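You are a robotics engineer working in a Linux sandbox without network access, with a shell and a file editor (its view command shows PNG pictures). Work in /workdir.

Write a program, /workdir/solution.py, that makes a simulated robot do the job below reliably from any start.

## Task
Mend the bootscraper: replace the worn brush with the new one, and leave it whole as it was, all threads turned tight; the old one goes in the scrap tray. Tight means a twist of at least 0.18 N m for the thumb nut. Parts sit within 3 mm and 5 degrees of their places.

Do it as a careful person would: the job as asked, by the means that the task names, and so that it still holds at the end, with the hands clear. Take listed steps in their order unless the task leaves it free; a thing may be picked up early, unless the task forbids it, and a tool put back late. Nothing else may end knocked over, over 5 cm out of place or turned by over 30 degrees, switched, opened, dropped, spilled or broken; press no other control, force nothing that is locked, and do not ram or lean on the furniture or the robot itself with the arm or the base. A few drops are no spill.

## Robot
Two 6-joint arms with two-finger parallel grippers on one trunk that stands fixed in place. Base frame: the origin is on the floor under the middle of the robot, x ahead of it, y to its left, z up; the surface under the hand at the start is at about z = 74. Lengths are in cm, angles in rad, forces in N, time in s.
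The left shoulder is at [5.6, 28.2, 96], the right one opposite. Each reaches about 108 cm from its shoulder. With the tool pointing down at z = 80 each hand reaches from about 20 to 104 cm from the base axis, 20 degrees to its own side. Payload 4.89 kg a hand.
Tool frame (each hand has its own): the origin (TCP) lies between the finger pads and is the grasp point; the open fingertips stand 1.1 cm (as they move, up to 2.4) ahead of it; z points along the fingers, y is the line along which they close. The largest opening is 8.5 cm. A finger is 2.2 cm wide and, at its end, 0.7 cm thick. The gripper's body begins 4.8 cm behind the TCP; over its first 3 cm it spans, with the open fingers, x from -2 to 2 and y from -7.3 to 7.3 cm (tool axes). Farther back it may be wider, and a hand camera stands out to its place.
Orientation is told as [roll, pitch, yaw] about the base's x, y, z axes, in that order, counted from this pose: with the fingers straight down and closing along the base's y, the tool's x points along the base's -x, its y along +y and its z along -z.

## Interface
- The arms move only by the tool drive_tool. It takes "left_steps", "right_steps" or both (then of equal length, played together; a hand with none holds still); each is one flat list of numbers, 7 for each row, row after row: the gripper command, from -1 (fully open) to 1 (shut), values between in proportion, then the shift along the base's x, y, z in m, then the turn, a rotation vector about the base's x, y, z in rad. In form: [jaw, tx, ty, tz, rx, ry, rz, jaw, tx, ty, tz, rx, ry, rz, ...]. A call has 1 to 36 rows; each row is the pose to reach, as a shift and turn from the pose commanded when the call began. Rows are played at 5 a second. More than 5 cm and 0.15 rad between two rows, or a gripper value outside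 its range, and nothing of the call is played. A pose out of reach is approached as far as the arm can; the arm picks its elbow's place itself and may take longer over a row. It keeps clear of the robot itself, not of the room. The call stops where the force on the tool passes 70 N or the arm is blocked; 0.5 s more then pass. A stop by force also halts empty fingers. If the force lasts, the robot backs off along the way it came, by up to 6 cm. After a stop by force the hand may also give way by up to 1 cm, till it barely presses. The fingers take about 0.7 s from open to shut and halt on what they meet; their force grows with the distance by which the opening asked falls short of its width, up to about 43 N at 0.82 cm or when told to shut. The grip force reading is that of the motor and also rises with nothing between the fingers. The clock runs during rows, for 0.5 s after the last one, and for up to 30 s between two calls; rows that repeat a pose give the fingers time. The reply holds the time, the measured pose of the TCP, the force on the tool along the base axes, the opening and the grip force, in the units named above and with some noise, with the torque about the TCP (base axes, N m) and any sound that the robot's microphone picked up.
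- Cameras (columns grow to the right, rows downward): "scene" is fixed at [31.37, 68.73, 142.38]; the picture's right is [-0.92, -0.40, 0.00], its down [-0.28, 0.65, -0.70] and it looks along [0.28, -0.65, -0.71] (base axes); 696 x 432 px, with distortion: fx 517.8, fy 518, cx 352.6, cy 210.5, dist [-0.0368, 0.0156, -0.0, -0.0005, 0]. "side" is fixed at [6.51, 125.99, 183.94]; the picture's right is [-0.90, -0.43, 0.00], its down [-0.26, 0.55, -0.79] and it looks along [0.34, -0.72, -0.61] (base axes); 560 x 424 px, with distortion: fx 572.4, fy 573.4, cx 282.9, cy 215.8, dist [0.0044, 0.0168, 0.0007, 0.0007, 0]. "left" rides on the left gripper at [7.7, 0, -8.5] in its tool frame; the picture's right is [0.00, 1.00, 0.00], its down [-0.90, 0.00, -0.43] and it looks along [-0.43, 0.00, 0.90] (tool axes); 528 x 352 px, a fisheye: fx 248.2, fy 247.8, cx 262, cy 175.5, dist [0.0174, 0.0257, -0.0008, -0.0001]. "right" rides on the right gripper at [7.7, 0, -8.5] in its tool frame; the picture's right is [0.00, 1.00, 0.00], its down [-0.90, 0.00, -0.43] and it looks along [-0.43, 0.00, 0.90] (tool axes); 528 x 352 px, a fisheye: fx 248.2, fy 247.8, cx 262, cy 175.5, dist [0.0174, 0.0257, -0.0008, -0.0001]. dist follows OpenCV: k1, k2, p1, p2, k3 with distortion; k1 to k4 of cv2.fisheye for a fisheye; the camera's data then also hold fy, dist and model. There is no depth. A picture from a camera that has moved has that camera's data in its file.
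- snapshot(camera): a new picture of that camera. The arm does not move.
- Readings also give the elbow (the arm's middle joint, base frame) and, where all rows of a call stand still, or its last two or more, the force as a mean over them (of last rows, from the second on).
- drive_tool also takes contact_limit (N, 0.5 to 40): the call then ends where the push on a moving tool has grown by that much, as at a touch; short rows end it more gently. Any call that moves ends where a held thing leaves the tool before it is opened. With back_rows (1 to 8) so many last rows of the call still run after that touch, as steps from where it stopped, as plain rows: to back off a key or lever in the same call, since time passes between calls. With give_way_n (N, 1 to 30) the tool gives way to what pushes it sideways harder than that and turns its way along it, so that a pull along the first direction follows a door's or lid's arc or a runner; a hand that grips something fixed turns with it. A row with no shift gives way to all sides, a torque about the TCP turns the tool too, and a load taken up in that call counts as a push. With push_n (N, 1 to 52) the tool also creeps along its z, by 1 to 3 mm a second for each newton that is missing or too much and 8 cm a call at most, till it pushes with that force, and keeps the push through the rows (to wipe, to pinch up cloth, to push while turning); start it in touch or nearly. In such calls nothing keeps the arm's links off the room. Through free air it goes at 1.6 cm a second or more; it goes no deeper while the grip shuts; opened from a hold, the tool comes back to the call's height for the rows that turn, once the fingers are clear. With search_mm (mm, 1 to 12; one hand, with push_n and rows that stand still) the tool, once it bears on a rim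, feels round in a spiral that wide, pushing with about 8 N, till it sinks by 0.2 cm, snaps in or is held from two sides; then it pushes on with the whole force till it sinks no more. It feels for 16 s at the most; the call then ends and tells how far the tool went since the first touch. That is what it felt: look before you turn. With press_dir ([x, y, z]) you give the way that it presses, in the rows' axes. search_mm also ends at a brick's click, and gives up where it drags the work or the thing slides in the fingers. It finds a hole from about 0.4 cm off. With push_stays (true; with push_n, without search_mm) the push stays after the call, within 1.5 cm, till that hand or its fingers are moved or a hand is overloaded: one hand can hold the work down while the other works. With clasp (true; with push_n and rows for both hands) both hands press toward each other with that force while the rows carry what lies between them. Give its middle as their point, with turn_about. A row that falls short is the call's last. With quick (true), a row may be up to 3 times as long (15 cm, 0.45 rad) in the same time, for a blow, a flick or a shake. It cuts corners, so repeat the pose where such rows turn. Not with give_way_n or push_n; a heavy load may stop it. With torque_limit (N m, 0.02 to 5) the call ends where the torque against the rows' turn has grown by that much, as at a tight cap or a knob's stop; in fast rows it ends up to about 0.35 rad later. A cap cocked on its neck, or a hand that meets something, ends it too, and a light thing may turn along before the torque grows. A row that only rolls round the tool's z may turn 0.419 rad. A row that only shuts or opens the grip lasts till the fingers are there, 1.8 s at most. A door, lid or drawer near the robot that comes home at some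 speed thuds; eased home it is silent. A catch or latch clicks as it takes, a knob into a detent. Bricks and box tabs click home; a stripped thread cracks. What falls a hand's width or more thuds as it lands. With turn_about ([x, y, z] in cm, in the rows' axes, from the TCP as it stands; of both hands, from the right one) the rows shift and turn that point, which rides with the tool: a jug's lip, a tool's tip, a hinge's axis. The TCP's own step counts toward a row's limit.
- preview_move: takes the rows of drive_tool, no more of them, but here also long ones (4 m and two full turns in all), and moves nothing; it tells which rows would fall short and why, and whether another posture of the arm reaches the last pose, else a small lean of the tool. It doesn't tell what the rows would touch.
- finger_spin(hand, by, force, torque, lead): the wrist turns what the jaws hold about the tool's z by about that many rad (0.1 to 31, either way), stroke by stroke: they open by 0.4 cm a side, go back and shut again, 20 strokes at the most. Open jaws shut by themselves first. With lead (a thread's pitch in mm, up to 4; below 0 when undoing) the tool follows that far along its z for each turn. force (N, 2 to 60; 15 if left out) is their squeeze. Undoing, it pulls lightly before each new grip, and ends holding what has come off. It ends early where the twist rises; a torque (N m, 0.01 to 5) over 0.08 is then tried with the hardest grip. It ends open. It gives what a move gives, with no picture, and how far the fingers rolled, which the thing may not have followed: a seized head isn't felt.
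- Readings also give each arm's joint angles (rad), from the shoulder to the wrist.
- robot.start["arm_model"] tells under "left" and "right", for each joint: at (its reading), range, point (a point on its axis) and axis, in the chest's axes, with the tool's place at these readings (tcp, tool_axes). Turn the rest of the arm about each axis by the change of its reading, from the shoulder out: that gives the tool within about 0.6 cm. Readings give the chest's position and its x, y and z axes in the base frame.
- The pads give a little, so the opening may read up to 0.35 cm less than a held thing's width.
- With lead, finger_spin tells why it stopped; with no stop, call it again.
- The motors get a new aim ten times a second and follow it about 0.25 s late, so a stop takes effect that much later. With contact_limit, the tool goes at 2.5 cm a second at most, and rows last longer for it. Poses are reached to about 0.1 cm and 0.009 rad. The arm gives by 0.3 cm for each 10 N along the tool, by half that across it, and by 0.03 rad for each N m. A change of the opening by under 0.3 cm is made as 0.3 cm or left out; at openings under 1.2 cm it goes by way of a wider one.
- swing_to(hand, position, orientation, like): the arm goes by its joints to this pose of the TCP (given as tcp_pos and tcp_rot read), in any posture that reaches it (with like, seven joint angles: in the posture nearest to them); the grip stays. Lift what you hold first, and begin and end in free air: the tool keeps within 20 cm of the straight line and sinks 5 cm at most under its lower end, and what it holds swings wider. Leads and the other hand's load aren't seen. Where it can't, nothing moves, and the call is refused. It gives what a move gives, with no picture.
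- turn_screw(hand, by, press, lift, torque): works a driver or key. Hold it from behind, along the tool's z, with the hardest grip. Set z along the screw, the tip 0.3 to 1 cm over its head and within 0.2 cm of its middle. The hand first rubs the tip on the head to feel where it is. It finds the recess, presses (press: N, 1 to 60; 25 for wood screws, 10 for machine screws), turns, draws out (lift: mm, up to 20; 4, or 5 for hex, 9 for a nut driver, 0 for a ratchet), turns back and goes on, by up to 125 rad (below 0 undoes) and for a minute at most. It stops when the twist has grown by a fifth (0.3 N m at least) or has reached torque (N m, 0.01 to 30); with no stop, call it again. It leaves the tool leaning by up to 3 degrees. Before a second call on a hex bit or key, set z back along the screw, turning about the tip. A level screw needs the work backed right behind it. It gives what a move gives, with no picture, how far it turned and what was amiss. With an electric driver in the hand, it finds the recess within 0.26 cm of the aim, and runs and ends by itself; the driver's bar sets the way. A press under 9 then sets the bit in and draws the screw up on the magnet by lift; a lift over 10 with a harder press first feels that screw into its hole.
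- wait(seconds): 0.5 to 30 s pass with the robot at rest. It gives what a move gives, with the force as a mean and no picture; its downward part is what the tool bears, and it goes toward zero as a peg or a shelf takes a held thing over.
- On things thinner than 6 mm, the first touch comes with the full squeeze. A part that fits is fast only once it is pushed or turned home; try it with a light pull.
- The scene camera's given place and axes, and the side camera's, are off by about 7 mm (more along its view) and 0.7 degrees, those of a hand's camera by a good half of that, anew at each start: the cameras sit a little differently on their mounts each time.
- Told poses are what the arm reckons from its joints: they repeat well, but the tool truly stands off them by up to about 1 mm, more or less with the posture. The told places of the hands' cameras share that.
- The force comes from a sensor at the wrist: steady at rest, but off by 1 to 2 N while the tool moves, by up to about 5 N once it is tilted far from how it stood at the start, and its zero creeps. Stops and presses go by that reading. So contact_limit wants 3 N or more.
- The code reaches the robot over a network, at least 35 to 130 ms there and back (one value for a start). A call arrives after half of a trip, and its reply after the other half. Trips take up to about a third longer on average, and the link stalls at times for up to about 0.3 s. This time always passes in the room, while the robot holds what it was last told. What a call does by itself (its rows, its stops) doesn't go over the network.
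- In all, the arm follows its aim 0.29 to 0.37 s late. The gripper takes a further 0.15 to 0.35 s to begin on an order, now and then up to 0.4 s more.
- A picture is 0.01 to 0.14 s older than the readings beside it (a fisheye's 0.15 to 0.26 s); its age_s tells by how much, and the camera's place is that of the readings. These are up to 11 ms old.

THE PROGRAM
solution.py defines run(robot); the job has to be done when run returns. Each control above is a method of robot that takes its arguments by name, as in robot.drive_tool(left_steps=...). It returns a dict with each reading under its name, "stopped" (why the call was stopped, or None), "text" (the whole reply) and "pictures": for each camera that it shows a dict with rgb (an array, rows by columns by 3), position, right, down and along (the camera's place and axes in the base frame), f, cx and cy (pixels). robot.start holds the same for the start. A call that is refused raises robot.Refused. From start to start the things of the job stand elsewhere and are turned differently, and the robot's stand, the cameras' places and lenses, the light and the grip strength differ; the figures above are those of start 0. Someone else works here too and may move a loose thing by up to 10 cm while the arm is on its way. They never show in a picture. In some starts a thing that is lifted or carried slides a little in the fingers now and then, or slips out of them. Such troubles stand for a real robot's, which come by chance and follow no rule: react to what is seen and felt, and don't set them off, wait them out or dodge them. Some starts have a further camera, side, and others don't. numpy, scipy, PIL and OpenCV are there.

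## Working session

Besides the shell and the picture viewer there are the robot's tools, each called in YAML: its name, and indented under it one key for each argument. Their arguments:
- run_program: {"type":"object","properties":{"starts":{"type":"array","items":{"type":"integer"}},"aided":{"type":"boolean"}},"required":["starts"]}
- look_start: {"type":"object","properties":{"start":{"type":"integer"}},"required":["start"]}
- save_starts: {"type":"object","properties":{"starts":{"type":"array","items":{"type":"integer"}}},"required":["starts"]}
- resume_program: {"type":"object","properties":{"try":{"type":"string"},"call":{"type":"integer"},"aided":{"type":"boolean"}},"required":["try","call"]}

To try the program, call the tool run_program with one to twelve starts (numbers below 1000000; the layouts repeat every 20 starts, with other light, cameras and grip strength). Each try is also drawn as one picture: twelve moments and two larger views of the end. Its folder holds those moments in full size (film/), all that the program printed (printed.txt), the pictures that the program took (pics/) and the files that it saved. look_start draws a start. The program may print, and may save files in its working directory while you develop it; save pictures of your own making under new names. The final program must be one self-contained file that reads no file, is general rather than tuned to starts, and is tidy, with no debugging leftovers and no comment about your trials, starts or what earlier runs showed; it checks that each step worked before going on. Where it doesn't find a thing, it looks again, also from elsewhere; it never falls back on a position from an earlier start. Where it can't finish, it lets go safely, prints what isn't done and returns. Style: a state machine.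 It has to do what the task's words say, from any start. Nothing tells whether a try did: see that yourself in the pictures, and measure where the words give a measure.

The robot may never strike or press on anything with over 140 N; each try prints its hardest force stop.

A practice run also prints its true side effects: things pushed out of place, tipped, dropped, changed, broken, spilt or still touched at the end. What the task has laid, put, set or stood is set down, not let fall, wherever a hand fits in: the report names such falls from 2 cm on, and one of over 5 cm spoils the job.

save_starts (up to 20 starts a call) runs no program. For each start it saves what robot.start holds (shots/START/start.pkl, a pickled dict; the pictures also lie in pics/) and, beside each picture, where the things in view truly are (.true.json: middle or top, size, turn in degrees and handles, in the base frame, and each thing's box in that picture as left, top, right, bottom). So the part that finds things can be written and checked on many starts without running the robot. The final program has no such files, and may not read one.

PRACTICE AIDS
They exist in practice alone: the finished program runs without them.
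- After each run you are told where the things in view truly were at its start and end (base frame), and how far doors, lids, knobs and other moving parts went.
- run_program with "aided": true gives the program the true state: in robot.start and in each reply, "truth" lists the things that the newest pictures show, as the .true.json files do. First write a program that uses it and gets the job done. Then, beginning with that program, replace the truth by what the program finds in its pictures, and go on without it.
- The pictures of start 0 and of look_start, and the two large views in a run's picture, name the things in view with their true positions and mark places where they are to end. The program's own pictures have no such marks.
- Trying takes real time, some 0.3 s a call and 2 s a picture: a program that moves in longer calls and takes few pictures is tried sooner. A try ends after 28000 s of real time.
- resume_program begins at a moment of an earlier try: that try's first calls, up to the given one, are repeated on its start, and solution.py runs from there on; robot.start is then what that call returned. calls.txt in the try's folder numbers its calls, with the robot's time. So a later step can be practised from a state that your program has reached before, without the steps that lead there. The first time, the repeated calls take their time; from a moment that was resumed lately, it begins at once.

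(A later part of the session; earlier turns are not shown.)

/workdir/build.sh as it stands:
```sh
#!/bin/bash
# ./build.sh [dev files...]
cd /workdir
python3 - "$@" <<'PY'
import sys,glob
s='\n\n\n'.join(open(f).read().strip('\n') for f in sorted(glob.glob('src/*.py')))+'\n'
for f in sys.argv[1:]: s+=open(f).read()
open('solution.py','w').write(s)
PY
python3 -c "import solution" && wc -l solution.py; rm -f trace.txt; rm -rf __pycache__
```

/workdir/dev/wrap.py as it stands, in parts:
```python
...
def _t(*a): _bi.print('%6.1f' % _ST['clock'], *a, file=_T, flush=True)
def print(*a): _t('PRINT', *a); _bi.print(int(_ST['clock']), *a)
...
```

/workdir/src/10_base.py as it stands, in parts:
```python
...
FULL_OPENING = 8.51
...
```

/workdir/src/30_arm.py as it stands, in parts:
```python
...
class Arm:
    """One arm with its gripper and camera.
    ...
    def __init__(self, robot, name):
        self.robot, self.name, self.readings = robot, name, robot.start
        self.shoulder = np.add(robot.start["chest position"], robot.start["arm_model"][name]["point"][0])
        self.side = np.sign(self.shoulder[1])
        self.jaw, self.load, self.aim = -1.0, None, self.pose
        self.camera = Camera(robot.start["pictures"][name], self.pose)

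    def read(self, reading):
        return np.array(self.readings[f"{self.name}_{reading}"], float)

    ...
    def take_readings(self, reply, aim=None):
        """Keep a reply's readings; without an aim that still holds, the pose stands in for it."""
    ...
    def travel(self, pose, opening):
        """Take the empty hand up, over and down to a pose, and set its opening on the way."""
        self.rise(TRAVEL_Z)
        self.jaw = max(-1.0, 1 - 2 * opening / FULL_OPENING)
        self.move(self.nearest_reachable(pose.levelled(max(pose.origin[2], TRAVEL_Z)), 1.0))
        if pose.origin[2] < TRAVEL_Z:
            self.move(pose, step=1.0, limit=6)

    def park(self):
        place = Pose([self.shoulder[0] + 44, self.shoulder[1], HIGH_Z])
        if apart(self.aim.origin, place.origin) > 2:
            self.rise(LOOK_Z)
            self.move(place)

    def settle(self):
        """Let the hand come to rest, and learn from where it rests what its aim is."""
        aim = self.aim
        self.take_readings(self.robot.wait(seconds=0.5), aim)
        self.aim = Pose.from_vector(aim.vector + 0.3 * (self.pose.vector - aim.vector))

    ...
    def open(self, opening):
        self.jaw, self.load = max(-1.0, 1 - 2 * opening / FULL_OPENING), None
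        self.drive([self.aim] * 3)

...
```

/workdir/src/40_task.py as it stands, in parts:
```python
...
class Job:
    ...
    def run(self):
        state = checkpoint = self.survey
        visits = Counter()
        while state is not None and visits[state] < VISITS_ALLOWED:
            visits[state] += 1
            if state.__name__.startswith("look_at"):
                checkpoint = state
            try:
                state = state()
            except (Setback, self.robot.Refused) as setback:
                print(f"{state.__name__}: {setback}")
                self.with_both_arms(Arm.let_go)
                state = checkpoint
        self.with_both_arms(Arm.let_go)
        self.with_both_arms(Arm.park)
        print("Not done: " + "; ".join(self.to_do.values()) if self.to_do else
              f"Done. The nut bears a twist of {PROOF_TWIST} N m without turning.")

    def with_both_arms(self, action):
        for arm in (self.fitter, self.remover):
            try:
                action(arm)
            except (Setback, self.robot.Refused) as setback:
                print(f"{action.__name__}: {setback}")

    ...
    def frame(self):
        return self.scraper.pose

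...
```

run_program:
  starts: [13,21,22,23,24,27,28,30,33,35,36,38]
  aided: true

```text
start 13: the program ran to its end; ended at 762 s after 285 calls; force stops 0; side effects: none; picture: runs/016_start13/film.png
truly, at the start (base frame, cm): scraper frame middle [53.9, -6.6, 79.8], turned -74.0 degrees; new brush middle [53.0, -35.3, 76.6], turned 20.0 degrees; thumb nut middle [57.1, -17.6, 79.0], turned -74.0 degrees; worn brush middle [53.9, -6.6, 78.6], turned -74.0 degrees; scrap tray top [52.3, 21.9, 75.0], turned 4.0 degrees; scrap tray middle [52.3, 21.9, 75.9], turned 4.0 degrees; scraper kit board middle [54.0, -4.0, 74.3], turned -86.0 degrees; scraper leaflet middle [84.9, 3.8, 87.3], turned -87.0 degrees
truly, at the end (base frame, cm): scraper frame middle [53.9, -6.6, 79.8], turned -74.0 degrees; new brush middle [53.9, -6.6, 78.6], turned 106.0 degrees; thumb nut middle [57.1, -17.6, 79.0], turned -97.0 degrees; worn brush middle [52.2, 21.9, 77.0], turned 4.0 degrees; scrap tray top [52.3, 21.9, 75.0], turned 4.0 degrees; scrap tray middle [52.3, 21.9, 75.9], turned 4.0 degrees
434 fit_new_brush: the right hand lost what it held
761 Done. The nut bears a twist of 0.25 N m without turning.

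start 21: the program ran to its end; ended at 719 s after 242 calls; force stops 0; side effects: none; picture: runs/016_start21/film.png
truly, at the start (base frame, cm): scraper frame middle [59.5, -12.2, 79.8], turned -105.0 degrees; new brush middle [60.3, -45.3, 76.6], turned 69.0 degrees; thumb nut middle [56.5, -23.3, 79.0], turned -105.0 degrees; worn brush middle [59.5, -12.2, 78.6], turned -105.0 degrees; scrap tray top [61.0, 13.5, 75.0], turned 0.0 degrees; scrap tray middle [61.0, 13.5, 75.9], turned 0.0 degrees; scraper kit board middle [61.1, -12.5, 74.3], turned -90.0 degrees; scraper leaflet middle [89.0, -5.1, 87.3], turned -93.0 degrees
truly, at the end (base frame, cm): scraper frame middle [59.5, -12.2, 79.8], turned -105.0 degrees; new brush middle [59.4, -12.3, 78.6], turned 75.0 degrees; thumb nut middle [56.5, -23.3, 79.0], turned -118.0 degrees; worn brush middle [60.9, 13.6, 77.0], turned 0.0 degrees; scrap tray top [61.0, 13.5, 75.0], turned 0.0 degrees; scrap tray middle [61.0, 13.5, 75.9], turned 0.0 degrees; scraper kit board middle [61.0, -12.5, 74.3], turned -90.0 degrees
718 Done. The nut bears a twist of 0.25 N m without turning.

start 22: the program ran to its end; ended at 745 s after 240 calls; force stops 0; side effects: none; picture: runs/016_start22/film.png
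truly, at the start (base frame, cm): scraper frame middle [59.0, -9.1, 79.8], turned -93.0 degrees; new brush middle [54.2, -31.2, 76.6], turned -176.0 degrees; thumb nut middle [58.4, -20.5, 79.0], turned -93.0 degrees; worn brush middle [59.0, -9.1, 78.6], turned -93.0 degrees; scrap tray top [59.9, 20.9, 75.0], turned 0.0 degrees; scrap tray middle [59.9, 20.9, 75.9], turned 0.0 degrees; scraper kit board middle [59.8, -5.1, 74.3], turned -90.0 degrees; scraper leaflet middle [90.1, -4.0, 87.3], turned -90.0 degrees
truly, at the end (base frame, cm): scraper frame middle [59.0, -9.1, 79.8], turned -93.0 degrees; new brush middle [58.9, -9.1, 78.6], turned -93.0 degrees; thumb nut middle [58.4, -20.6, 79.0], turned 68.0 degrees; worn brush middle [59.7, 20.9, 77.0], turned 0.0 degrees; scrap tray top [59.9, 20.9, 75.0], turned 0.0 degrees; scrap tray middle [59.9, 20.9, 75.9], turned 0.0 degrees
745 Done. The nut bears a twist of 0.25 N m without turning.

start 23: the program ran to its end; ended at 720 s after 240 calls; force stops 0; side effects: none; picture: runs/016_start23/film.png
truly, at the start (base frame, cm): scraper frame middle [58.7, -5.2, 79.8], turned -83.0 degrees; new brush middle [55.9, -30.1, 76.6], turned -174.0 degrees; thumb nut middle [60.2, -16.6, 79.0], turned -83.0 degrees; worn brush middle [58.7, -5.2, 78.6], turned -83.0 degrees; scrap tray top [56.1, 24.0, 75.0], turned 2.0 degrees; scrap tray middle [56.1, 24.0, 75.9], turned 2.0 degrees; scraper kit board middle [56.9, -2.0, 74.3], turned -88.0 degrees; scraper leaflet middle [88.3, -11.7, 87.3], turned -95.0 degrees
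truly, at the end (base frame, cm): scraper frame middle [58.7, -5.2, 79.8], turned -83.0 degrees; new brush middle [58.8, -5.3, 78.6], turned -83.0 degrees; thumb nut middle [60.2, -16.6, 79.0], turned 83.0 degrees; worn brush middle [56.0, 23.8, 77.0], turned 2.0 degrees; scrap tray top [56.1, 24.0, 75.0], turned 2.0 degrees; scrap tray middle [56.1, 24.0, 75.9], turned 2.0 degrees
720 Done. The nut bears a twist of 0.25 N m without turning.

start 24: the program ran to its end; ended at 828 s after 256 calls; force stops 0; side effects: none; picture: runs/016_start24/film.png
truly, at the start (base frame, cm): scraper frame middle [63.1, 0.4, 79.8], turned -81.0 degrees; new brush middle [59.6, -21.3, 76.6], turned 0.0 degrees; thumb nut middle [65.0, -11.0, 79.0], turned -81.0 degrees; worn brush middle [63.1, 0.4, 78.6], turned -81.0 degrees; scrap tray top [64.5, 27.8, 75.0], turned -1.0 degrees; scrap tray middle [64.5, 27.8, 75.9], turned -1.0 degrees; scraper kit board middle [64.2, 1.8, 74.3], turned -91.0 degrees
truly, at the end (base frame, cm): scraper frame middle [63.1, 0.4, 79.8], turned -81.0 degrees; new brush middle [63.1, 0.4, 78.6], turned 99.0 degrees; thumb nut middle [64.9, -11.0, 79.0], turned -165.0 degrees; worn brush middle [64.4, 27.7, 77.0], turned -1.0 degrees; scrap tray top [64.5, 27.8, 75.0], turned -1.0 degrees; scrap tray middle [64.5, 27.8, 75.9], turned -1.0 degrees
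828 Done. The nut bears a twist of 0.25 N m without turning.

start 27: the program ran to its end; ended at 836 s after 251 calls; force stops 0; side effects: none; picture: runs/016_start27/film.png
truly, at the start (base frame, cm): scraper frame middle [58.1, -6.2, 79.8], turned -92.0 degrees; new brush middle [54.1, -31.3, 76.6], turned -172.0 degrees; thumb nut middle [57.7, -17.7, 79.0], turned -92.0 degrees; worn brush middle [58.1, -6.2, 78.6], turned -92.0 degrees; scrap tray top [61.1, 25.9, 75.0], turned 0.0 degrees; scrap tray middle [61.1, 25.9, 75.9], turned 0.0 degrees; scraper kit board middle [60.9, -0.1, 74.3], turned -90.0 degrees
truly, at the end (base frame, cm): scraper frame middle [58.1, -6.2, 79.8], turned -93.0 degrees; new brush middle [58.1, -6.2, 78.6], turned -93.0 degrees; thumb nut middle [57.5, -17.7, 79.0], turned 150.0 degrees; worn brush middle [61.0, 25.8, 77.0], turned -1.0 degrees; scrap tray top [61.1, 25.9, 75.0], turned 0.0 degrees; scrap tray middle [61.1, 25.9, 75.9], turned 0.0 degrees
836 Done. The nut bears a twist of 0.25 N m without turning.

start 28: the program ran to its end; ended at 733 s after 235 calls; force stops 0; side effects: none; picture: runs/016_start28/film.png
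truly, at the start (base frame, cm): scraper frame middle [50.8, -14.9, 79.8], turned -90.0 degrees; new brush middle [48.9, -39.7, 76.6], turned 29.0 degrees; thumb nut middle [50.8, -26.4, 79.0], turned -90.0 degrees; worn brush middle [50.8, -14.9, 78.6], turned -90.0 degrees; scrap tray top [53.5, 13.1, 75.0], turned 2.0 degrees; scrap tray middle [53.5, 13.1, 75.9], turned 2.0 degrees; scraper kit board middle [54.6, -12.9, 74.3], turned -88.0 degrees
truly, at the end (base frame, cm): scraper frame middle [50.8, -14.9, 79.8], turned -90.0 degrees; new brush middle [50.8, -14.9, 78.6], turned 90.0 degrees; thumb nut middle [50.8, -26.4, 79.0], turned -112.0 degrees; worn brush middle [53.5, 13.1, 77.0], turned 2.0 degrees; scrap tray top [53.5, 13.1, 75.0], turned 2.0 degrees; scrap tray middle [53.5, 13.1, 75.9], turned 2.0 degrees; scraper kit board middle [54.6, -12.9, 74.3], turned -88.0 degrees
732 Done. The nut bears a twist of 0.25 N m without turning.

start 30: the program ran to its end; ended at 813 s after 304 calls; force stops 0; side effects: none; picture: runs/016_start30/film.png
truly, at the start (base frame, cm): scraper frame middle [63.8, -7.1, 79.8], turned -85.0 degrees; new brush middle [65.4, -36.5, 76.6], turned -174.0 degrees; thumb nut middle [64.9, -18.5, 79.0], turned -85.0 degrees; worn brush middle [63.8, -7.1, 78.6], turned -85.0 degrees; scrap tray top [66.7, 23.8, 75.0], turned 2.0 degrees; scrap tray middle [66.7, 23.8, 75.9], turned 2.0 degrees; scraper kit board middle [67.7, -2.1, 74.3], turned -88.0 degrees
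truly, at the end (base frame, cm): scraper frame middle [63.7, -7.1, 79.8], turned -85.0 degrees; new brush middle [63.7, -7.2, 78.6], turned -85.0 degrees; thumb nut middle [64.8, -18.6, 79.0], turned 30.0 degrees; worn brush middle [66.7, 23.8, 77.0], turned 3.0 degrees; scrap tray top [66.7, 23.8, 75.0], turned 2.0 degrees; scrap tray middle [66.7, 23.8, 75.9], turned 2.0 degrees
444 fit_new_brush: the new brush isn't where it was
492 fit_new_brush: the right hand lost what it held
812 Done. The nut bears a twist of 0.25 N m without turning.

start 33: the program ran to its end; ended at 838 s after 263 calls; force stops 0; side effects: none; picture: runs/016_start33/film.png
truly, at the start (base frame, cm): scraper frame middle [53.9, -6.6, 79.8], turned -74.0 degrees; new brush middle [53.1, -35.3, 76.6], turned 20.0 degrees; thumb nut middle [57.1, -17.6, 79.0], turned -74.0 degrees; worn brush middle [53.9, -6.6, 78.6], turned -74.0 degrees; scrap tray top [52.3, 22.0, 75.0], turned 4.0 degrees; scrap tray middle [52.3, 22.0, 75.9], turned 4.0 degrees; scraper leaflet middle [84.9, 3.8, 87.3], turned -87.0 degrees; scraper kit board middle [54.0, -4.0, 74.3], turned -86.0 degrees
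truly, at the end (base frame, cm): scraper frame middle [53.9, -6.6, 79.8], turned -74.0 degrees; new brush middle [53.9, -6.6, 78.6], turned 106.0 degrees; thumb nut middle [57.1, -17.6, 79.0], turned 152.0 degrees; worn brush middle [52.2, 21.9, 77.0], turned 4.0 degrees; scrap tray top [52.3, 22.0, 75.0], turned 4.0 degrees; scrap tray middle [52.3, 22.0, 75.9], turned 4.0 degrees
838 Done. The nut bears a twist of 0.25 N m without turning.

start 35: the program ran to its end; ended at 821 s after 250 calls; force stops 0; side effects: none; picture: runs/016_start35/film.png
truly, at the start (base frame, cm): scraper frame middle [60.7, -3.0, 79.8], turned -86.0 degrees; new brush middle [55.3, -28.5, 76.6], turned 20.0 degrees; thumb nut middle [61.6, -14.5, 79.0], turned -86.0 degrees; worn brush middle [60.7, -3.0, 78.6], turned -86.0 degrees; scrap tray top [59.6, 28.3, 75.0], turned -2.0 degrees; scrap tray middle [59.6, 28.3, 75.9], turned -2.0 degrees; scraper kit board middle [58.7, 2.3, 74.3], turned -92.0 degrees
truly, at the end (base frame, cm): scraper frame middle [60.6, -3.1, 79.8], turned -86.0 degrees; new brush middle [60.7, -3.2, 78.6], turned 94.0 degrees; thumb nut middle [61.4, -14.6, 79.0], turned 126.0 degrees; worn brush middle [59.5, 28.3, 77.0], turned -2.0 degrees; scrap tray top [59.6, 28.3, 75.0], turned -2.0 degrees; scrap tray middle [59.6, 28.3, 75.9], turned -2.0 degrees
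820 Done. The nut bears a twist of 0.25 N m without turning.

start 36: the program ran to its end; ended at 755 s after 262 calls; force stops 0; side effects: none; picture: runs/016_start36/film.png
truly, at the start (base frame, cm): scraper frame middle [59.6, -6.3, 79.8], turned -86.0 degrees; new brush middle [50.9, -37.4, 76.6], turned 98.0 degrees; thumb nut middle [60.4, -17.8, 79.0], turned -86.0 degrees; worn brush middle [59.6, -6.3, 78.6], turned -86.0 degrees; scrap tray top [59.3, 20.0, 75.0], turned -1.0 degrees; scrap tray middle [59.3, 20.0, 75.9], turned -1.0 degrees; scraper kit board middle [58.9, -6.0, 74.3], turned -91.0 degrees
truly, at the end (base frame, cm): scraper frame middle [59.6, -6.3, 79.8], turned -86.0 degrees; new brush middle [59.7, -6.4, 78.6], turned 94.0 degrees; thumb nut middle [60.4, -17.8, 79.0], turned -100.0 degrees; worn brush middle [59.2, 20.0, 77.0], turned -1.0 degrees; scrap tray top [59.3, 20.0, 75.0], turned -1.0 degrees; scrap tray middle [59.3, 20.0, 75.9], turned -1.0 degrees
435 fit_new_brush: the right hand lost what it held
755 Done. The nut bears a twist of 0.25 N m without turning.

start 38: the program ran to its end; ended at 748 s after 248 calls; force stops 0; side effects: none; picture: runs/016_start38/film.png
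truly, at the start (base frame, cm): scraper frame middle [61.5, -13.4, 79.8], turned -99.0 degrees; new brush middle [65.6, -42.0, 76.6], turned 169.0 degrees; thumb nut middle [59.7, -24.7, 79.0], turned -99.0 degrees; worn brush middle [61.5, -13.4, 78.6], turned -99.0 degrees; scrap tray top [61.2, 13.4, 75.0], turned 3.0 degrees; scrap tray middle [61.2, 13.4, 75.9], turned 3.0 degrees; scraper kit board middle [62.5, -12.5, 74.3], turned -87.0 degrees
truly, at the end (base frame, cm): scraper frame middle [61.5, -13.4, 79.8], turned -99.0 degrees; new brush middle [61.5, -13.4, 78.6], turned -99.0 degrees; thumb nut middle [59.7, -24.7, 79.0], turned 66.0 degrees; worn brush middle [61.2, 13.3, 77.0], turned 3.0 degrees; scrap tray top [61.2, 13.4, 75.0], turned 3.0 degrees; scrap tray middle [61.2, 13.4, 75.9], turned 3.0 degrees
748 Done. The nut bears a twist of 0.25 N m without turning.
```

```bash
cd /workdir && for f in runs/01[3-6]*/trace.txt; do awk -v r=$(basename $(dirname $f)) '/> (pick_brush|carry_nut)/{t0=$1; what=$3" "$5} / w [234]\.[0-9]+ [34][0-9]\./{if(!held){held=1;tg=$1}} / w [0-9.]+ 0\./{held=0} /left the tool/{print r, what, "since grip", $1-tg, $7,$8,$9,$10, "row", $(NF-20); held=0}' $f; done | cut -c1-140; grep -h "^ *[0-9.]* *hold" runs/01[3-6]*/trace.txt | awk '{p=$(NF-1); if (p>3||p<-3) print p}' | sort -n | uniq -c | tr '\n' ' '; ls runs/016_start28/film; ls shots/8 shots/8/pics 2>/dev/null
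```

```text
013_start11 pick_brush new since grip 19.1 [61.67, -39.54, 82.82] [0.005, row tool
013_start9 pick_brush new since grip 9.2 [65.44, -41.89, 82.4] [-0.002, row tool
013_start9 carry_nut -14.60 since grip 2 [66.67, -15.19, 82.42] [-0.001, row tool
015_start15 pick_brush worn since grip 9.6 [60.18, 5.75, 82.76] [0.0, row tool
015_start16 pick_brush worn since grip 4.2 [58.92, 2.41, 80.6] [-0.002, row tool
015_start16 pick_brush worn since grip 5 2.4, 84.41] [0.0, -0.005, row tool
016_start13 pick_brush new since grip 15.8 [45.12, -39.72, 82.89] [0.002, row tool
016_start30 pick_brush new since grip 10.2 [64.57, -35.38, 82.72] [0.0, row tool
016_start36 pick_brush new since grip 3.6 [52.21, -46.15, 78.96] [0.0, row tool
      1 -8.6       1 -8.4       2 -8.3       1 -8.0       1 3.3       1 3.4       1 3.5       2 3.7       1 3.8       1 4.2       1 4.3       1 4.7 00_0s.png
01_19s.png
02_37s.png
03_54s.png
04_71s.png
05_212s.png
06_291s.png
07_342s.png
08_405s.png
09_479s.png
10_603s.png
11_733s.png
shots/8:
pics
start.pkl

shots/8/pics:
000_left.json
000_left.png
000_left.true.json
000_right.json
000_right.png
000_right.true.json
000_scene.json
000_scene.png
000_scene.true.json
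000_side.json
000_side.png
000_side.true.json
```

View /workdir/runs/016_start30/film.png

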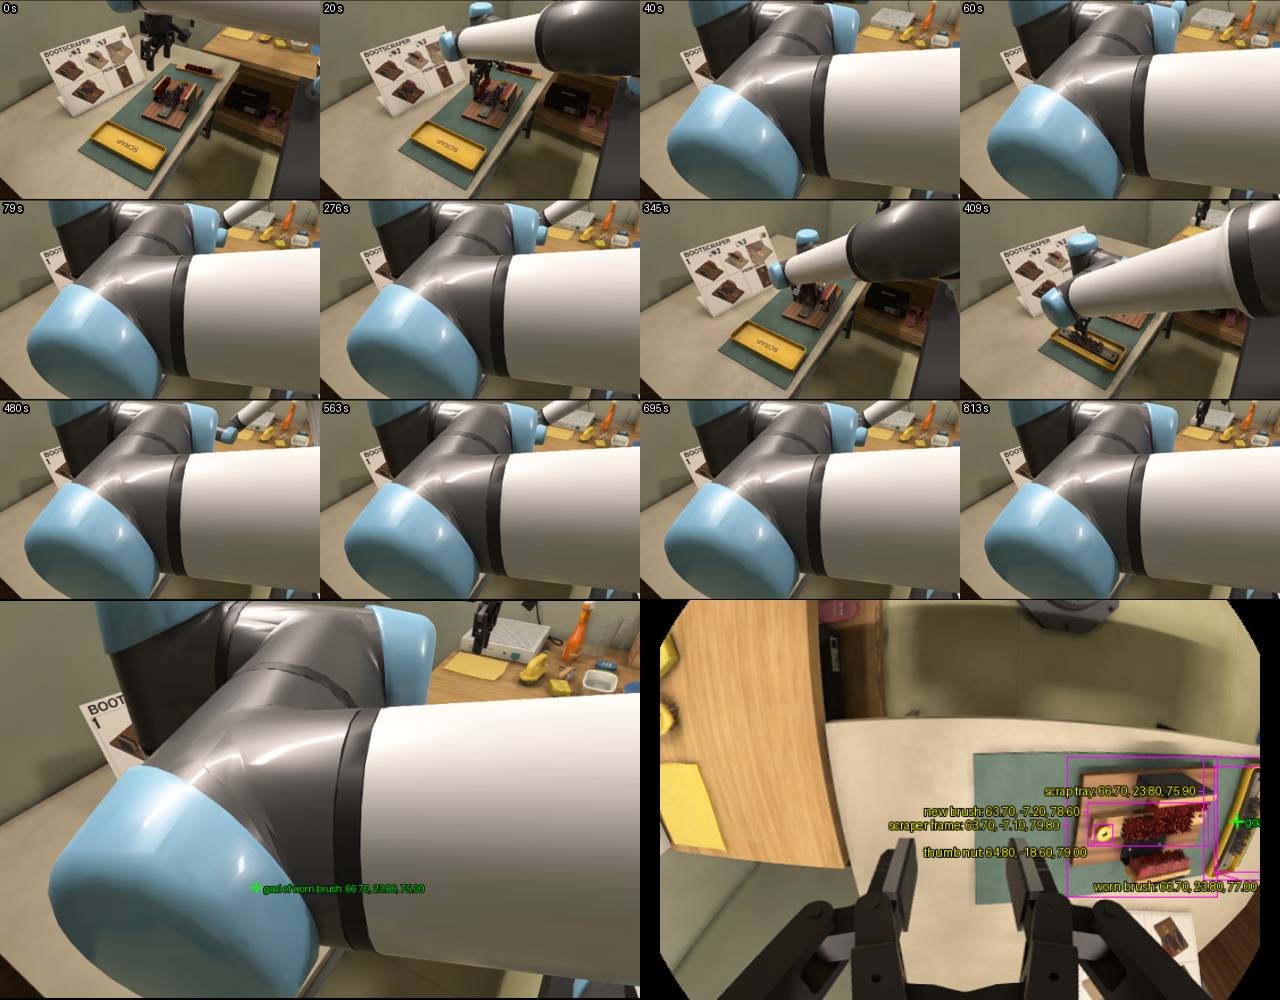

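```bash
cd /workdir && python3 -c "
import cv2,numpy as np
a=cv2.imread('runs/016_start30/film/00_0s.png'); print(a.shape)
h,w=a.shape[:2]
c=a[int(.1*h):int(.62*h),int(.1*w):int(.52*w)]
cv2.imwrite('v/a.png',cv2.resize(c,None,fx=4,fy=4,interpolation=cv2.INTER_CUBIC))"
```

```text
(400, 640, 3)
```

View /workdir/v/a.png

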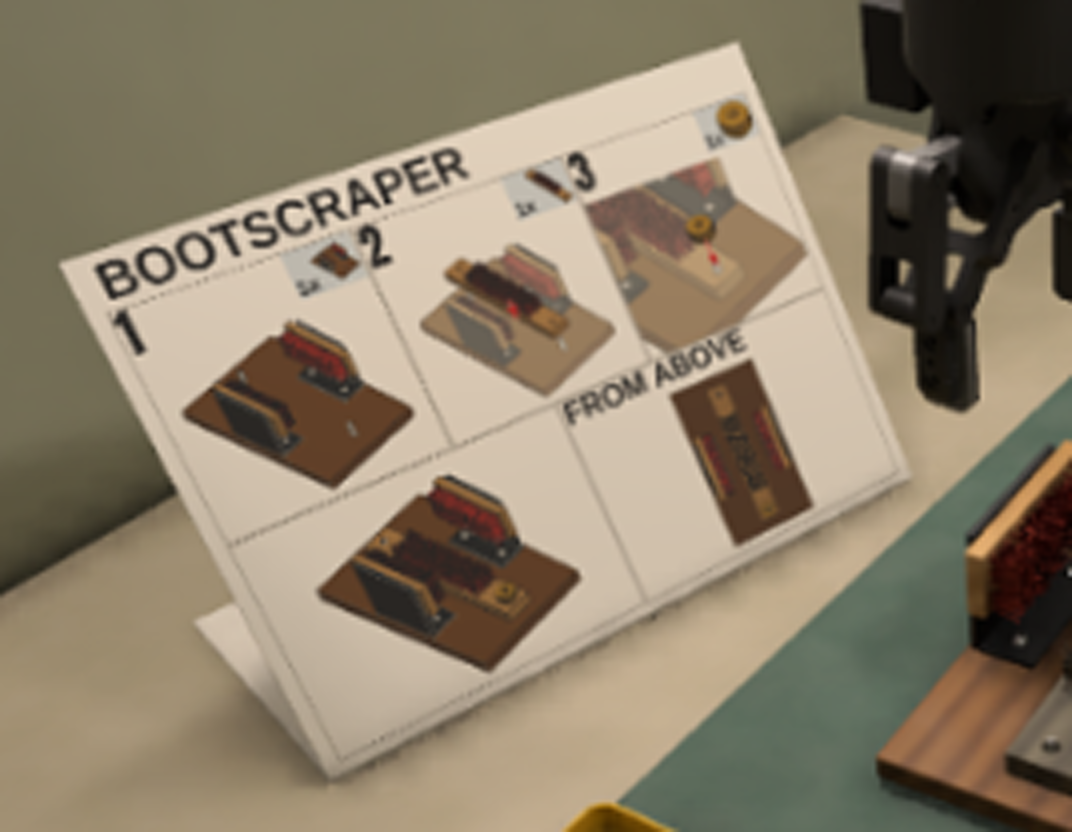

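```bash
cd /workdir && python3 - <<'EOF'
p='src/30_arm.py'; s=open(p).read()
s=s.replace('''        self.jaw, self.load, self.aim = -1.0, None, self.pose
''','''        self.jaw, self.load, self.aim, self.home = -1.0, None, self.pose, self.pose
''')
s=s.replace('''    def settle(self):''','''    def go_home(self):
        self.park()
        self.travel(self.home, FULL_OPENING)

    def settle(self):''')
open(p,'w').write(s)
p='src/40_task.py'; s=open(p).read()
s=s.replace('''        self.with_both_arms(Arm.let_go)
        self.with_both_arms(Arm.park)
''','''        for action in (Arm.let_go, Arm.park, Arm.go_home):
            self.with_both_arms(action)
''')
open(p,'w').write(s)
p='src/30_arm.py'; s=open(p).read()
s=s.replace('''        self.park()
        self.travel(self.home, FULL_OPENING)
''','''        self.travel(self.home, FULL_OPENING)
''')
open(p,'w').write(s)
EOF
cat > dev/inject.py <<'EOF'


# ---- dev: drop the held thing at a random row of each carry
_INJ = {}
_drive0 = Arm.drive
def _drive1(s, poses, **o):
    if 'rng' not in _INJ:
        _INJ['rng'] = rng = np.random.default_rng(int(np.asarray(s.robot.start['pictures']['scene']['rgb']).sum()) + _SEED)
        _INJ['plan'] = {k: int(rng.integers(*r)) for k, r in _PLAN.items()}
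        _t('PLAN', _INJ['plan'])
    st = _ST.get('state'); left = _INJ['plan'].get(st)
    if s.load is None or left is None or 'push_n' in o or 'torque_limit' in o: return _drive0(s, poses, **o)
    if left >= len(poses):
        _INJ['plan'][st] -= len(poses); return _drive0(s, poses, **o)
    del _INJ['plan'][st]
    _drive0(s, poses[:left + 1], **o)
    load, s.load, s.jaw = s.load, None, 1 - 2 * (s.load + 0.6) / FULL_OPENING
    _drive0(s, [s.aim] * 2); s.jaw = 1.0; _drive0(s, [s.aim] * 3)
    print('INJECTED drop in', st, 'at', (_ST['job'].frame.inverse @ s.pose), 'w', s.opening)
    s.load = load
    return s.take_readings(s.readings, s.aim)
Arm.drive = _drive1
_SEED = 0
_PLAN = {'lay_nut_aside': (4, 22), 'scrap_worn_brush': (12, 70), 'fit_new_brush': (12, 80), 'start_nut': (4, 26)}
EOF
./build.sh dev/wrap.py dev/inject.py
```

```text
1317 solution.py
```

run_program:
  starts: [41,42,43,44,45,47,48,54]
  aided: true

```text
start 41: the program ran to its end; ended at 1429 s after 937 calls; force stops 0; side effects: none; picture: runs/017_start41/film.png
truly, at the start (base frame, cm): scraper frame middle [59.5, -12.2, 79.8], turned -105.0 degrees; new brush middle [60.3, -45.3, 76.6], turned 69.0 degrees; thumb nut middle [56.5, -23.3, 79.0], turned -105.0 degrees; worn brush middle [59.5, -12.2, 78.6], turned -105.0 degrees; scrap tray top [61.0, 13.5, 75.0], turned 0.0 degrees; scrap tray middle [61.0, 13.5, 75.9], turned 0.0 degrees; scraper kit board middle [61.1, -12.5, 74.3], turned -90.0 degrees
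truly, at the end (base frame, cm): scraper frame middle [59.4, -12.2, 79.8], turned -105.0 degrees; new brush middle [59.8, -24.0, 78.6], turned 83.0 degrees; thumb nut middle [50.7, -22.7, 77.4], turned -98.0 degrees; worn brush middle [60.8, 13.4, 77.0], turned 0.0 degrees; scrap tray top [61.0, 13.5, 75.0], turned 0.0 degrees; scrap tray middle [61.0, 13.5, 75.9], turned 0.0 degrees; scraper kit board middle [61.0, -12.5, 74.3], turned -90.0 degrees
276 INJECTED drop in lay_nut_aside at [12.43 -5.67 6.77 | 0.0 -0.1 -172.98] w 0.0
276 lay_nut_aside: the right hand lost what it held
348 INJECTED drop in scrap_worn_brush at [-28.89 -16.16 6.12 | 0.1 0.6 65.61] w 0.0
348 scrap_worn_brush: the left hand lost what it held
483 INJECTED drop in fit_new_brush at [20.20 0.36 6.52 | -1.0 0.1 179.60] w 0.0
483 fit_new_brush: the right hand lost what it held
570 look_at_new_brush: the new brush wasn't found
655 look_at_new_brush: the new brush wasn't found
741 look_at_new_brush: the new brush wasn't found
826 look_at_new_brush: the new brush wasn't found
911 look_at_new_brush: the new brush wasn't found
996 look_at_new_brush: the new brush wasn't found
1081 look_at_new_brush: the new brush wasn't found
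1166 look_at_new_brush: the new brush wasn't found
1250 look_at_new_brush: the new brush wasn't found
1335 look_at_new_brush: the new brush wasn't found
1420 look_at_new_brush: the new brush wasn't found
1428 Not done: the new brush isn't fitted; the nut isn't tightened on the new brush

start 42: the program ran to its end; ended at 1166 s after 596 calls; force stops 0; side effects: none; picture: runs/017_start42/film.png
truly, at the start (base frame, cm): scraper frame middle [59.0, -9.1, 79.8], turned -93.0 degrees; new brush middle [54.2, -31.2, 76.6], turned -176.0 degrees; thumb nut middle [58.4, -20.5, 79.0], turned -93.0 degrees; worn brush middle [59.0, -9.1, 78.6], turned -93.0 degrees; scrap tray top [59.9, 20.9, 75.0], turned 0.0 degrees; scrap tray middle [59.9, 20.9, 75.9], turned 0.0 degrees; scraper kit board middle [59.8, -5.1, 74.3], turned -90.0 degrees; scraper leaflet middle [90.1, -4.0, 87.3], turned -90.0 degrees
truly, at the end (base frame, cm): scraper frame middle [59.0, -9.1, 79.8], turned -93.0 degrees; new brush middle [54.2, -31.2, 76.6], turned -176.0 degrees; thumb nut middle [57.3, -20.8, 79.4], turned -44.0 degrees; worn brush middle [59.0, -9.1, 78.6], turned -93.0 degrees; scrap tray top [59.9, 20.9, 75.0], turned 0.0 degrees; scrap tray middle [59.9, 20.9, 75.9], turned 0.0 degrees; scraper kit board middle [59.8, -5.1, 74.3], turned -90.0 degrees; scraper leaflet middle [90.1, -4.0, 87.3], turned -90.0 degrees
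280 INJECTED drop in lay_nut_aside at [11.52 -0.57 6.76 | -0.1 -0.1 -117.18] w 0.0
280 lay_nut_aside: the right hand lost what it held
364 look_at_nut_to_remove: the nut wasn't found
444 look_at_nut_to_remove: the nut wasn't found
523 look_at_nut_to_remove: the nut wasn't found
602 look_at_nut_to_remove: the nut wasn't found
681 look_at_nut_to_remove: the nut wasn't found
761 look_at_nut_to_remove: the nut wasn't found
840 look_at_nut_to_remove: the nut wasn't found
919 look_at_nut_to_remove: the nut wasn't found
998 look_at_nut_to_remove: the nut wasn't found
1077 look_at_nut_to_remove: the nut wasn't found
1156 look_at_nut_to_remove: the nut wasn't found
1165 Not done: the worn brush isn't in the tray; the new brush isn't fitted; the nut isn't tightened on the new brush

start 43: the program ran to its end; ended at 1410 s after 923 calls; force stops 0; side effects: scraper worn was dropped, not set down; picture: runs/017_start43/film.png
truly, at the start (base frame, cm): scraper frame middle [58.7, -5.3, 79.8], turned -83.0 degrees; new brush middle [55.9, -30.2, 76.6], turned -174.0 degrees; thumb nut middle [60.2, -16.7, 79.0], turned -83.0 degrees; worn brush middle [58.7, -5.3, 78.6], turned -83.0 degrees; scrap tray top [56.1, 24.0, 75.0], turned 2.0 degrees; scrap tray middle [56.1, 24.0, 75.9], turned 2.0 degrees; scraper kit board middle [56.9, -2.0, 74.3], turned -88.0 degrees; scraper leaflet middle [88.3, -11.7, 87.3], turned -95.0 degrees
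truly, at the end (base frame, cm): scraper frame middle [58.7, -5.3, 79.8], turned -83.0 degrees; new brush middle [55.9, -30.2, 76.6], turned -174.0 degrees; thumb nut middle [54.1, -18.5, 77.4], turned -58.0 degrees; worn brush middle [53.4, 13.8, 76.6], turned -172.0 degrees; scrap tray top [56.1, 24.0, 75.0], turned 2.0 degrees; scrap tray middle [56.1, 24.0, 75.9], turned 2.0 degrees; scraper kit board middle [56.9, -2.0, 74.3], turned -88.0 degrees; scraper leaflet middle [88.8, -11.7, 87.3], turned -95.0 degrees
321 INJECTED drop in lay_nut_aside at [12.22 -4.57 6.70 | -0.1 0.2 -161.01] w 0.0
321 lay_nut_aside: the right hand lost what it held
445 INJECTED drop in scrap_worn_brush at [-15.06 -9.99 13.17 | -0.0 0.1 112.99] w 0.0
445 scrap_worn_brush: the left hand lost what it held
538 look_at_worn_brush: the worn brush wasn't found
623 look_at_worn_brush: the worn brush wasn't found
710 look_at_worn_brush: the worn brush wasn't found
794 look_at_worn_brush: the worn brush wasn't found
879 look_at_worn_brush: the worn brush wasn't found
963 look_at_worn_brush: the worn brush wasn't found
1055 look_at_worn_brush: the worn brush wasn't found
1140 look_at_worn_brush: the worn brush wasn't found
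1231 look_at_worn_brush: the worn brush wasn't found
1315 look_at_worn_brush: the worn brush wasn't found
1400 look_at_worn_brush: the worn brush wasn't found
1409 Not done: the worn brush isn't in the tray; the new brush isn't fitted; the nut isn't tightened on the new brush

start 44: the program ran to its end; ended at 1086 s after 578 calls; force stops 0; side effects: none; picture: runs/017_start44/film.png
truly, at the start (base frame, cm): scraper frame middle [63.1, 0.4, 79.8], turned -81.0 degrees; new brush middle [59.6, -21.3, 76.6], turned 0.0 degrees; thumb nut middle [65.0, -11.0, 79.0], turned -81.0 degrees; worn brush middle [63.1, 0.4, 78.6], turned -81.0 degrees; scrap tray top [64.5, 27.8, 75.0], turned -1.0 degrees; scrap tray middle [64.5, 27.8, 75.9], turned -1.0 degrees; scraper kit board middle [64.2, 1.8, 74.3], turned -91.0 degrees
truly, at the end (base frame, cm): scraper frame middle [63.1, 0.4, 79.8], turned -81.0 degrees; new brush middle [63.2, 0.4, 78.6], turned 99.0 degrees; thumb nut middle [60.0, -10.4, 78.0], turned -82.0 degrees; worn brush middle [64.4, 27.7, 77.0], turned -1.0 degrees; scrap tray top [64.5, 27.8, 75.0], turned -1.0 degrees; scrap tray middle [64.5, 27.8, 75.9], turned -1.0 degrees; scraper kit board middle [64.2, 1.8, 74.3], turned -91.0 degrees
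302 INJECTED drop in lay_nut_aside at [12.31 -5.63 6.40 | -0.1 -0.1 -173.69] w 0.0
302 lay_nut_aside: the right hand lost what it held
374 INJECTED drop in scrap_worn_brush at [-31.21 -8.62 6.24 | -0.1 0.8 35.22] w 0.0
374 scrap_worn_brush: the left hand lost what it held
501 INJECTED drop in fit_new_brush at [19.40 -15.60 6.17 | -0.0 0.0 80.53] w 0.0
501 fit_new_brush: the right hand lost what it held
636 INJECTED drop in start_nut at [12.11 -4.66 6.60 | -0.2 0.2 -179.85] w 0.0
636 start_nut: the right hand lost what it held
674 look_at_nut_to_fit: the nut isn't where it should be
689 look_at_nut_to_fit: the nut isn't where it should be
715 look_at_nut_to_fit: the nut isn't where it should be
727 look_at_nut_to_fit: the nut isn't where it should be
799 look_at_nut_to_fit: the nut wasn't found
824 look_at_nut_to_fit: the nut isn't where it should be
897 look_at_nut_to_fit: the nut isn't where it should be
938 look_at_nut_to_fit: the nut isn't where it should be
1009 look_at_nut_to_fit: the nut wasn't found
1034 look_at_nut_to_fit: the nut isn't where it should be
1075 look_at_nut_to_fit: the nut isn't where it should be
1086 Not done: the nut isn't tightened on the new brush

start 45: the program ran to its end; ended at 1399 s after 749 calls; force stops 0; side effects: none; picture: runs/017_start45/film.png
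truly, at the start (base frame, cm): scraper frame middle [82.6, -6.3, 79.8], turned -85.0 degrees; new brush middle [74.5, -31.1, 76.6], turned -6.0 degrees; thumb nut middle [83.7, -17.8, 79.0], turned -85.0 degrees; worn brush middle [82.6, -6.3, 78.6], turned -85.0 degrees; scrap tray top [79.6, 17.4, 75.0], turned 0.0 degrees; scrap tray middle [79.6, 17.4, 75.9], turned 0.0 degrees
truly, at the end (base frame, cm): scraper frame middle [82.2, -6.4, 79.8], turned -87.0 degrees; new brush middle [82.2, -6.5, 78.6], turned 93.0 degrees; thumb nut middle [84.2, -18.0, 79.4], turned 90.0 degrees; worn brush middle [79.6, 17.3, 77.0], turned -1.0 degrees; scrap tray top [79.6, 17.4, 75.0], turned 0.0 degrees; scrap tray middle [79.6, 17.4, 75.9], turned 0.0 degrees
301 INJECTED drop in lay_nut_aside at [12.22 -6.10 6.41 | -0.1 0.1 -179.93] w 0.0
301 lay_nut_aside: the right hand lost what it held
356 INJECTED drop in scrap_worn_brush at [-10.66 0.02 6.09 | -0.2 0.1 -0.13] w 0.0
356 scrap_worn_brush: the left hand lost what it held
509 INJECTED drop in fit_new_brush at [30.49 -9.29 6.20 | -0.1 0.4 154.12] w 0.0
509 fit_new_brush: the right hand lost what it held
616 INJECTED drop in start_nut at [12.21 -5.86 6.32 | 0.0 -0.1 179.96] w 0.0
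616 start_nut: the right hand lost what it held
717 start_nut: the nut didn't go onto the stud
786 look_at_nut_to_fit: the nut wasn't found
853 look_at_nut_to_fit: the nut wasn't found
920 look_at_nut_to_fit: the nut wasn't found
988 look_at_nut_to_fit: the nut wasn't found
1055 look_at_nut_to_fit: the nut wasn't found
1122 look_at_nut_to_fit: the nut wasn't found
1189 look_at_nut_to_fit: the nut wasn't found
1256 look_at_nut_to_fit: the nut wasn't found
1323 look_at_nut_to_fit: the nut wasn't found
1390 look_at_nut_to_fit: the nut wasn't found
1398 Not done: the nut isn't tightened on the new brush

start 47: the program ran to its end; ended at 1175 s after 588 calls; force stops 0; side effects: none; picture: runs/017_start47/film.png
truly, at the start (base frame, cm): scraper frame middle [58.1, -6.2, 79.8], turned -92.0 degrees; new brush middle [54.1, -31.3, 76.6], turned -172.0 degrees; thumb nut middle [57.7, -17.7, 79.0], turned -92.0 degrees; worn brush middle [58.1, -6.2, 78.6], turned -92.0 degrees; scrap tray top [61.1, 25.9, 75.0], turned 0.0 degrees; scrap tray middle [61.1, 25.9, 75.9], turned 0.0 degrees; scraper kit board middle [60.9, -0.1, 74.3], turned -90.0 degrees; scraper leaflet middle [90.7, -7.8, 87.3], turned -86.0 degrees
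truly, at the end (base frame, cm): scraper frame middle [58.1, -6.2, 79.8], turned -92.0 degrees; new brush middle [58.1, -6.2, 78.6], turned -92.0 degrees; thumb nut middle [53.7, -17.0, 78.0], turned -93.0 degrees; worn brush middle [61.2, 25.9, 77.0], turned 0.0 degrees; scrap tray top [61.1, 25.9, 75.0], turned 0.0 degrees; scrap tray middle [61.1, 25.9, 75.9], turned 0.0 degrees; scraper kit board middle [60.9, -0.1, 74.3], turned -90.0 degrees; scraper leaflet middle [90.7, -7.8, 87.3], turned -86.0 degrees
403 INJECTED drop in lay_nut_aside at [12.27 -5.73 6.21 | -0.2 0.0 -173.66] w 0.0
403 lay_nut_aside: the right hand lost what it held
473 INJECTED drop in scrap_worn_brush at [-33.03 -11.02 6.14 | 0.2 0.8 50.95] w 0.0
473 scrap_worn_brush: the left hand lost what it held
512 scrap_worn_brush: the worn brush tipped in the fingers
546 scrap_worn_brush: the worn brush doesn't show in the fingers
616 scrap_worn_brush: the worn brush doesn't show in the fingers
652 scrap_worn_brush: the worn brush doesn't show in the fingers
692 scrap_worn_brush: the worn brush doesn't show in the fingers
850 INJECTED drop in fit_new_brush at [30.65 -11.28 6.10 | 0.2 0.7 137.52] w 0.0
850 fit_new_brush: the right hand lost what it held
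967 INJECTED drop in start_nut at [11.77 -2.68 6.33 | -0.2 0.1 179.95] w 0.0
967 start_nut: the right hand lost what it held
987 look_at_nut_to_fit: the right hand met something
1002 look_at_nut_to_fit: the right hand met something
1021 look_at_nut_to_fit: the right hand met something
1036 look_at_nut_to_fit: the right hand met something
1055 look_at_nut_to_fit: the right hand met something
1070 look_at_nut_to_fit: the right hand met something
1088 look_at_nut_to_fit: the right hand met something
1103 look_at_nut_to_fit: the right hand met something
1122 look_at_nut_to_fit: the right hand met something
1137 look_at_nut_to_fit: the right hand met something
1162 start_nut: the right hand met something
1175 Not done: the nut isn't tightened on the new brush

start 48: the program ran to its end; ended at 1429 s after 851 calls; force stops 0; side effects: none; picture: runs/017_start48/film.png
truly, at the start (base frame, cm): scraper frame middle [50.8, -14.9, 79.8], turned -90.0 degrees; new brush middle [48.9, -39.7, 76.6], turned 29.0 degrees; thumb nut middle [50.8, -26.4, 79.0], turned -90.0 degrees; worn brush middle [50.8, -14.9, 78.6], turned -90.0 degrees; scrap tray top [53.5, 13.1, 75.0], turned 2.0 degrees; scrap tray middle [53.5, 13.1, 75.9], turned 2.0 degrees; scraper kit board middle [54.6, -12.9, 74.3], turned -88.0 degrees; scraper leaflet middle [85.9, -10.1, 87.3], turned -88.0 degrees
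truly, at the end (base frame, cm): scraper frame middle [50.8, -14.9, 79.8], turned -90.0 degrees; new brush middle [48.9, -39.7, 76.6], turned 29.0 degrees; thumb nut middle [50.1, -34.1, 75.4], turned 126.0 degrees; worn brush middle [53.2, -5.4, 79.4], turned -84.0 degrees; scrap tray top [53.5, 13.1, 75.0], turned 2.0 degrees; scrap tray middle [53.5, 13.1, 75.9], turned 2.0 degrees; scraper kit board middle [54.6, -12.9, 74.3], turned -88.0 degrees; scraper leaflet middle [91.5, -10.0, 87.3], turned -101.0 degrees
303 INJECTED drop in lay_nut_aside at [11.63 -0.52 6.77 | -0.3 0.2 -126.61] w 0.0
303 lay_nut_aside: the right hand lost what it held
377 INJECTED drop in scrap_worn_brush at [-18.39 0.17 6.50 | 0.4 0.6 0.03] w 0.0
377 scrap_worn_brush: the left hand lost what it held
477 look_at_worn_brush: the worn brush wasn't found
565 look_at_worn_brush: the worn brush wasn't found
662 look_at_worn_brush: the worn brush wasn't found
760 look_at_worn_brush: the worn brush wasn't found
840 look_at_worn_brush: the worn brush wasn't found
928 look_at_worn_brush: the worn brush wasn't found
1030 look_at_worn_brush: the worn brush wasn't found
1127 look_at_worn_brush: the worn brush wasn't found
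1224 look_at_worn_brush: the worn brush wasn't found
1321 look_at_worn_brush: the worn brush wasn't found
1418 look_at_worn_brush: the worn brush wasn't found
1429 Not done: the worn brush isn't in the tray; the new brush isn't fitted; the nut isn't tightened on the new brush

start 54: the program ran to its end; ended at 448 s after 118 calls; force stops 0; side effects: none; picture: runs/017_start54/film.png
truly, at the start (base frame, cm): scraper frame middle [52.8, -3.8, 79.8], turned -85.0 degrees; new brush middle [43.3, -35.8, 76.6], turned -86.0 degrees; thumb nut middle [53.7, -15.2, 79.0], turned -85.0 degrees; worn brush middle [52.8, -3.8, 78.6], turned -85.0 degrees; scrap tray top [53.1, 20.0, 75.0], turned -2.0 degrees; scraper leaflet middle [82.7, -19.2, 87.3], turned -89.0 degrees; scrap tray middle [53.1, 20.0, 75.9], turned -2.0 degrees; scraper kit board middle [52.1, -6.0, 74.3], turned -92.0 degrees
truly, at the end (base frame, cm): scraper frame middle [52.7, -3.8, 79.8], turned -86.0 degrees; new brush middle [43.3, -35.8, 76.6], turned -86.0 degrees; thumb nut middle [50.3, -16.1, 77.4], turned -133.0 degrees; worn brush middle [52.7, -3.8, 78.6], turned -86.0 degrees; scrap tray top [53.1, 20.0, 75.0], turned -2.0 degrees; scraper leaflet middle [82.7, -19.2, 87.3], turned -89.0 degrees; scrap tray middle [53.1, 20.0, 75.9], turned -2.0 degrees; scraper kit board middle [52.1, -6.0, 74.3], turned -92.0 degrees
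399 INJECTED drop in lay_nut_aside at [12.07 -3.94 6.30 | -0.1 0.2 -154.93] w 0.0
399 lay_nut_aside: the right hand lost what it held
408 look_at_nut_to_remove: there is no room for a grip
411 look_at_nut_to_remove: there is no room for a grip
419 look_at_nut_to_remove: there is no room for a grip
422 look_at_nut_to_remove: there is no room for a grip
425 look_at_nut_to_remove: there is no room for a grip
428 look_at_nut_to_remove: there is no room for a grip
431 look_at_nut_to_remove: there is no room for a grip
434 look_at_nut_to_remove: there is no room for a grip
437 look_at_nut_to_remove: there is no room for a grip
440 look_at_nut_to_remove: there is no room for a grip
447 Not done: the worn brush isn't in the tray; the new brush isn't fitted; the nut isn't tightened on the new brush
```

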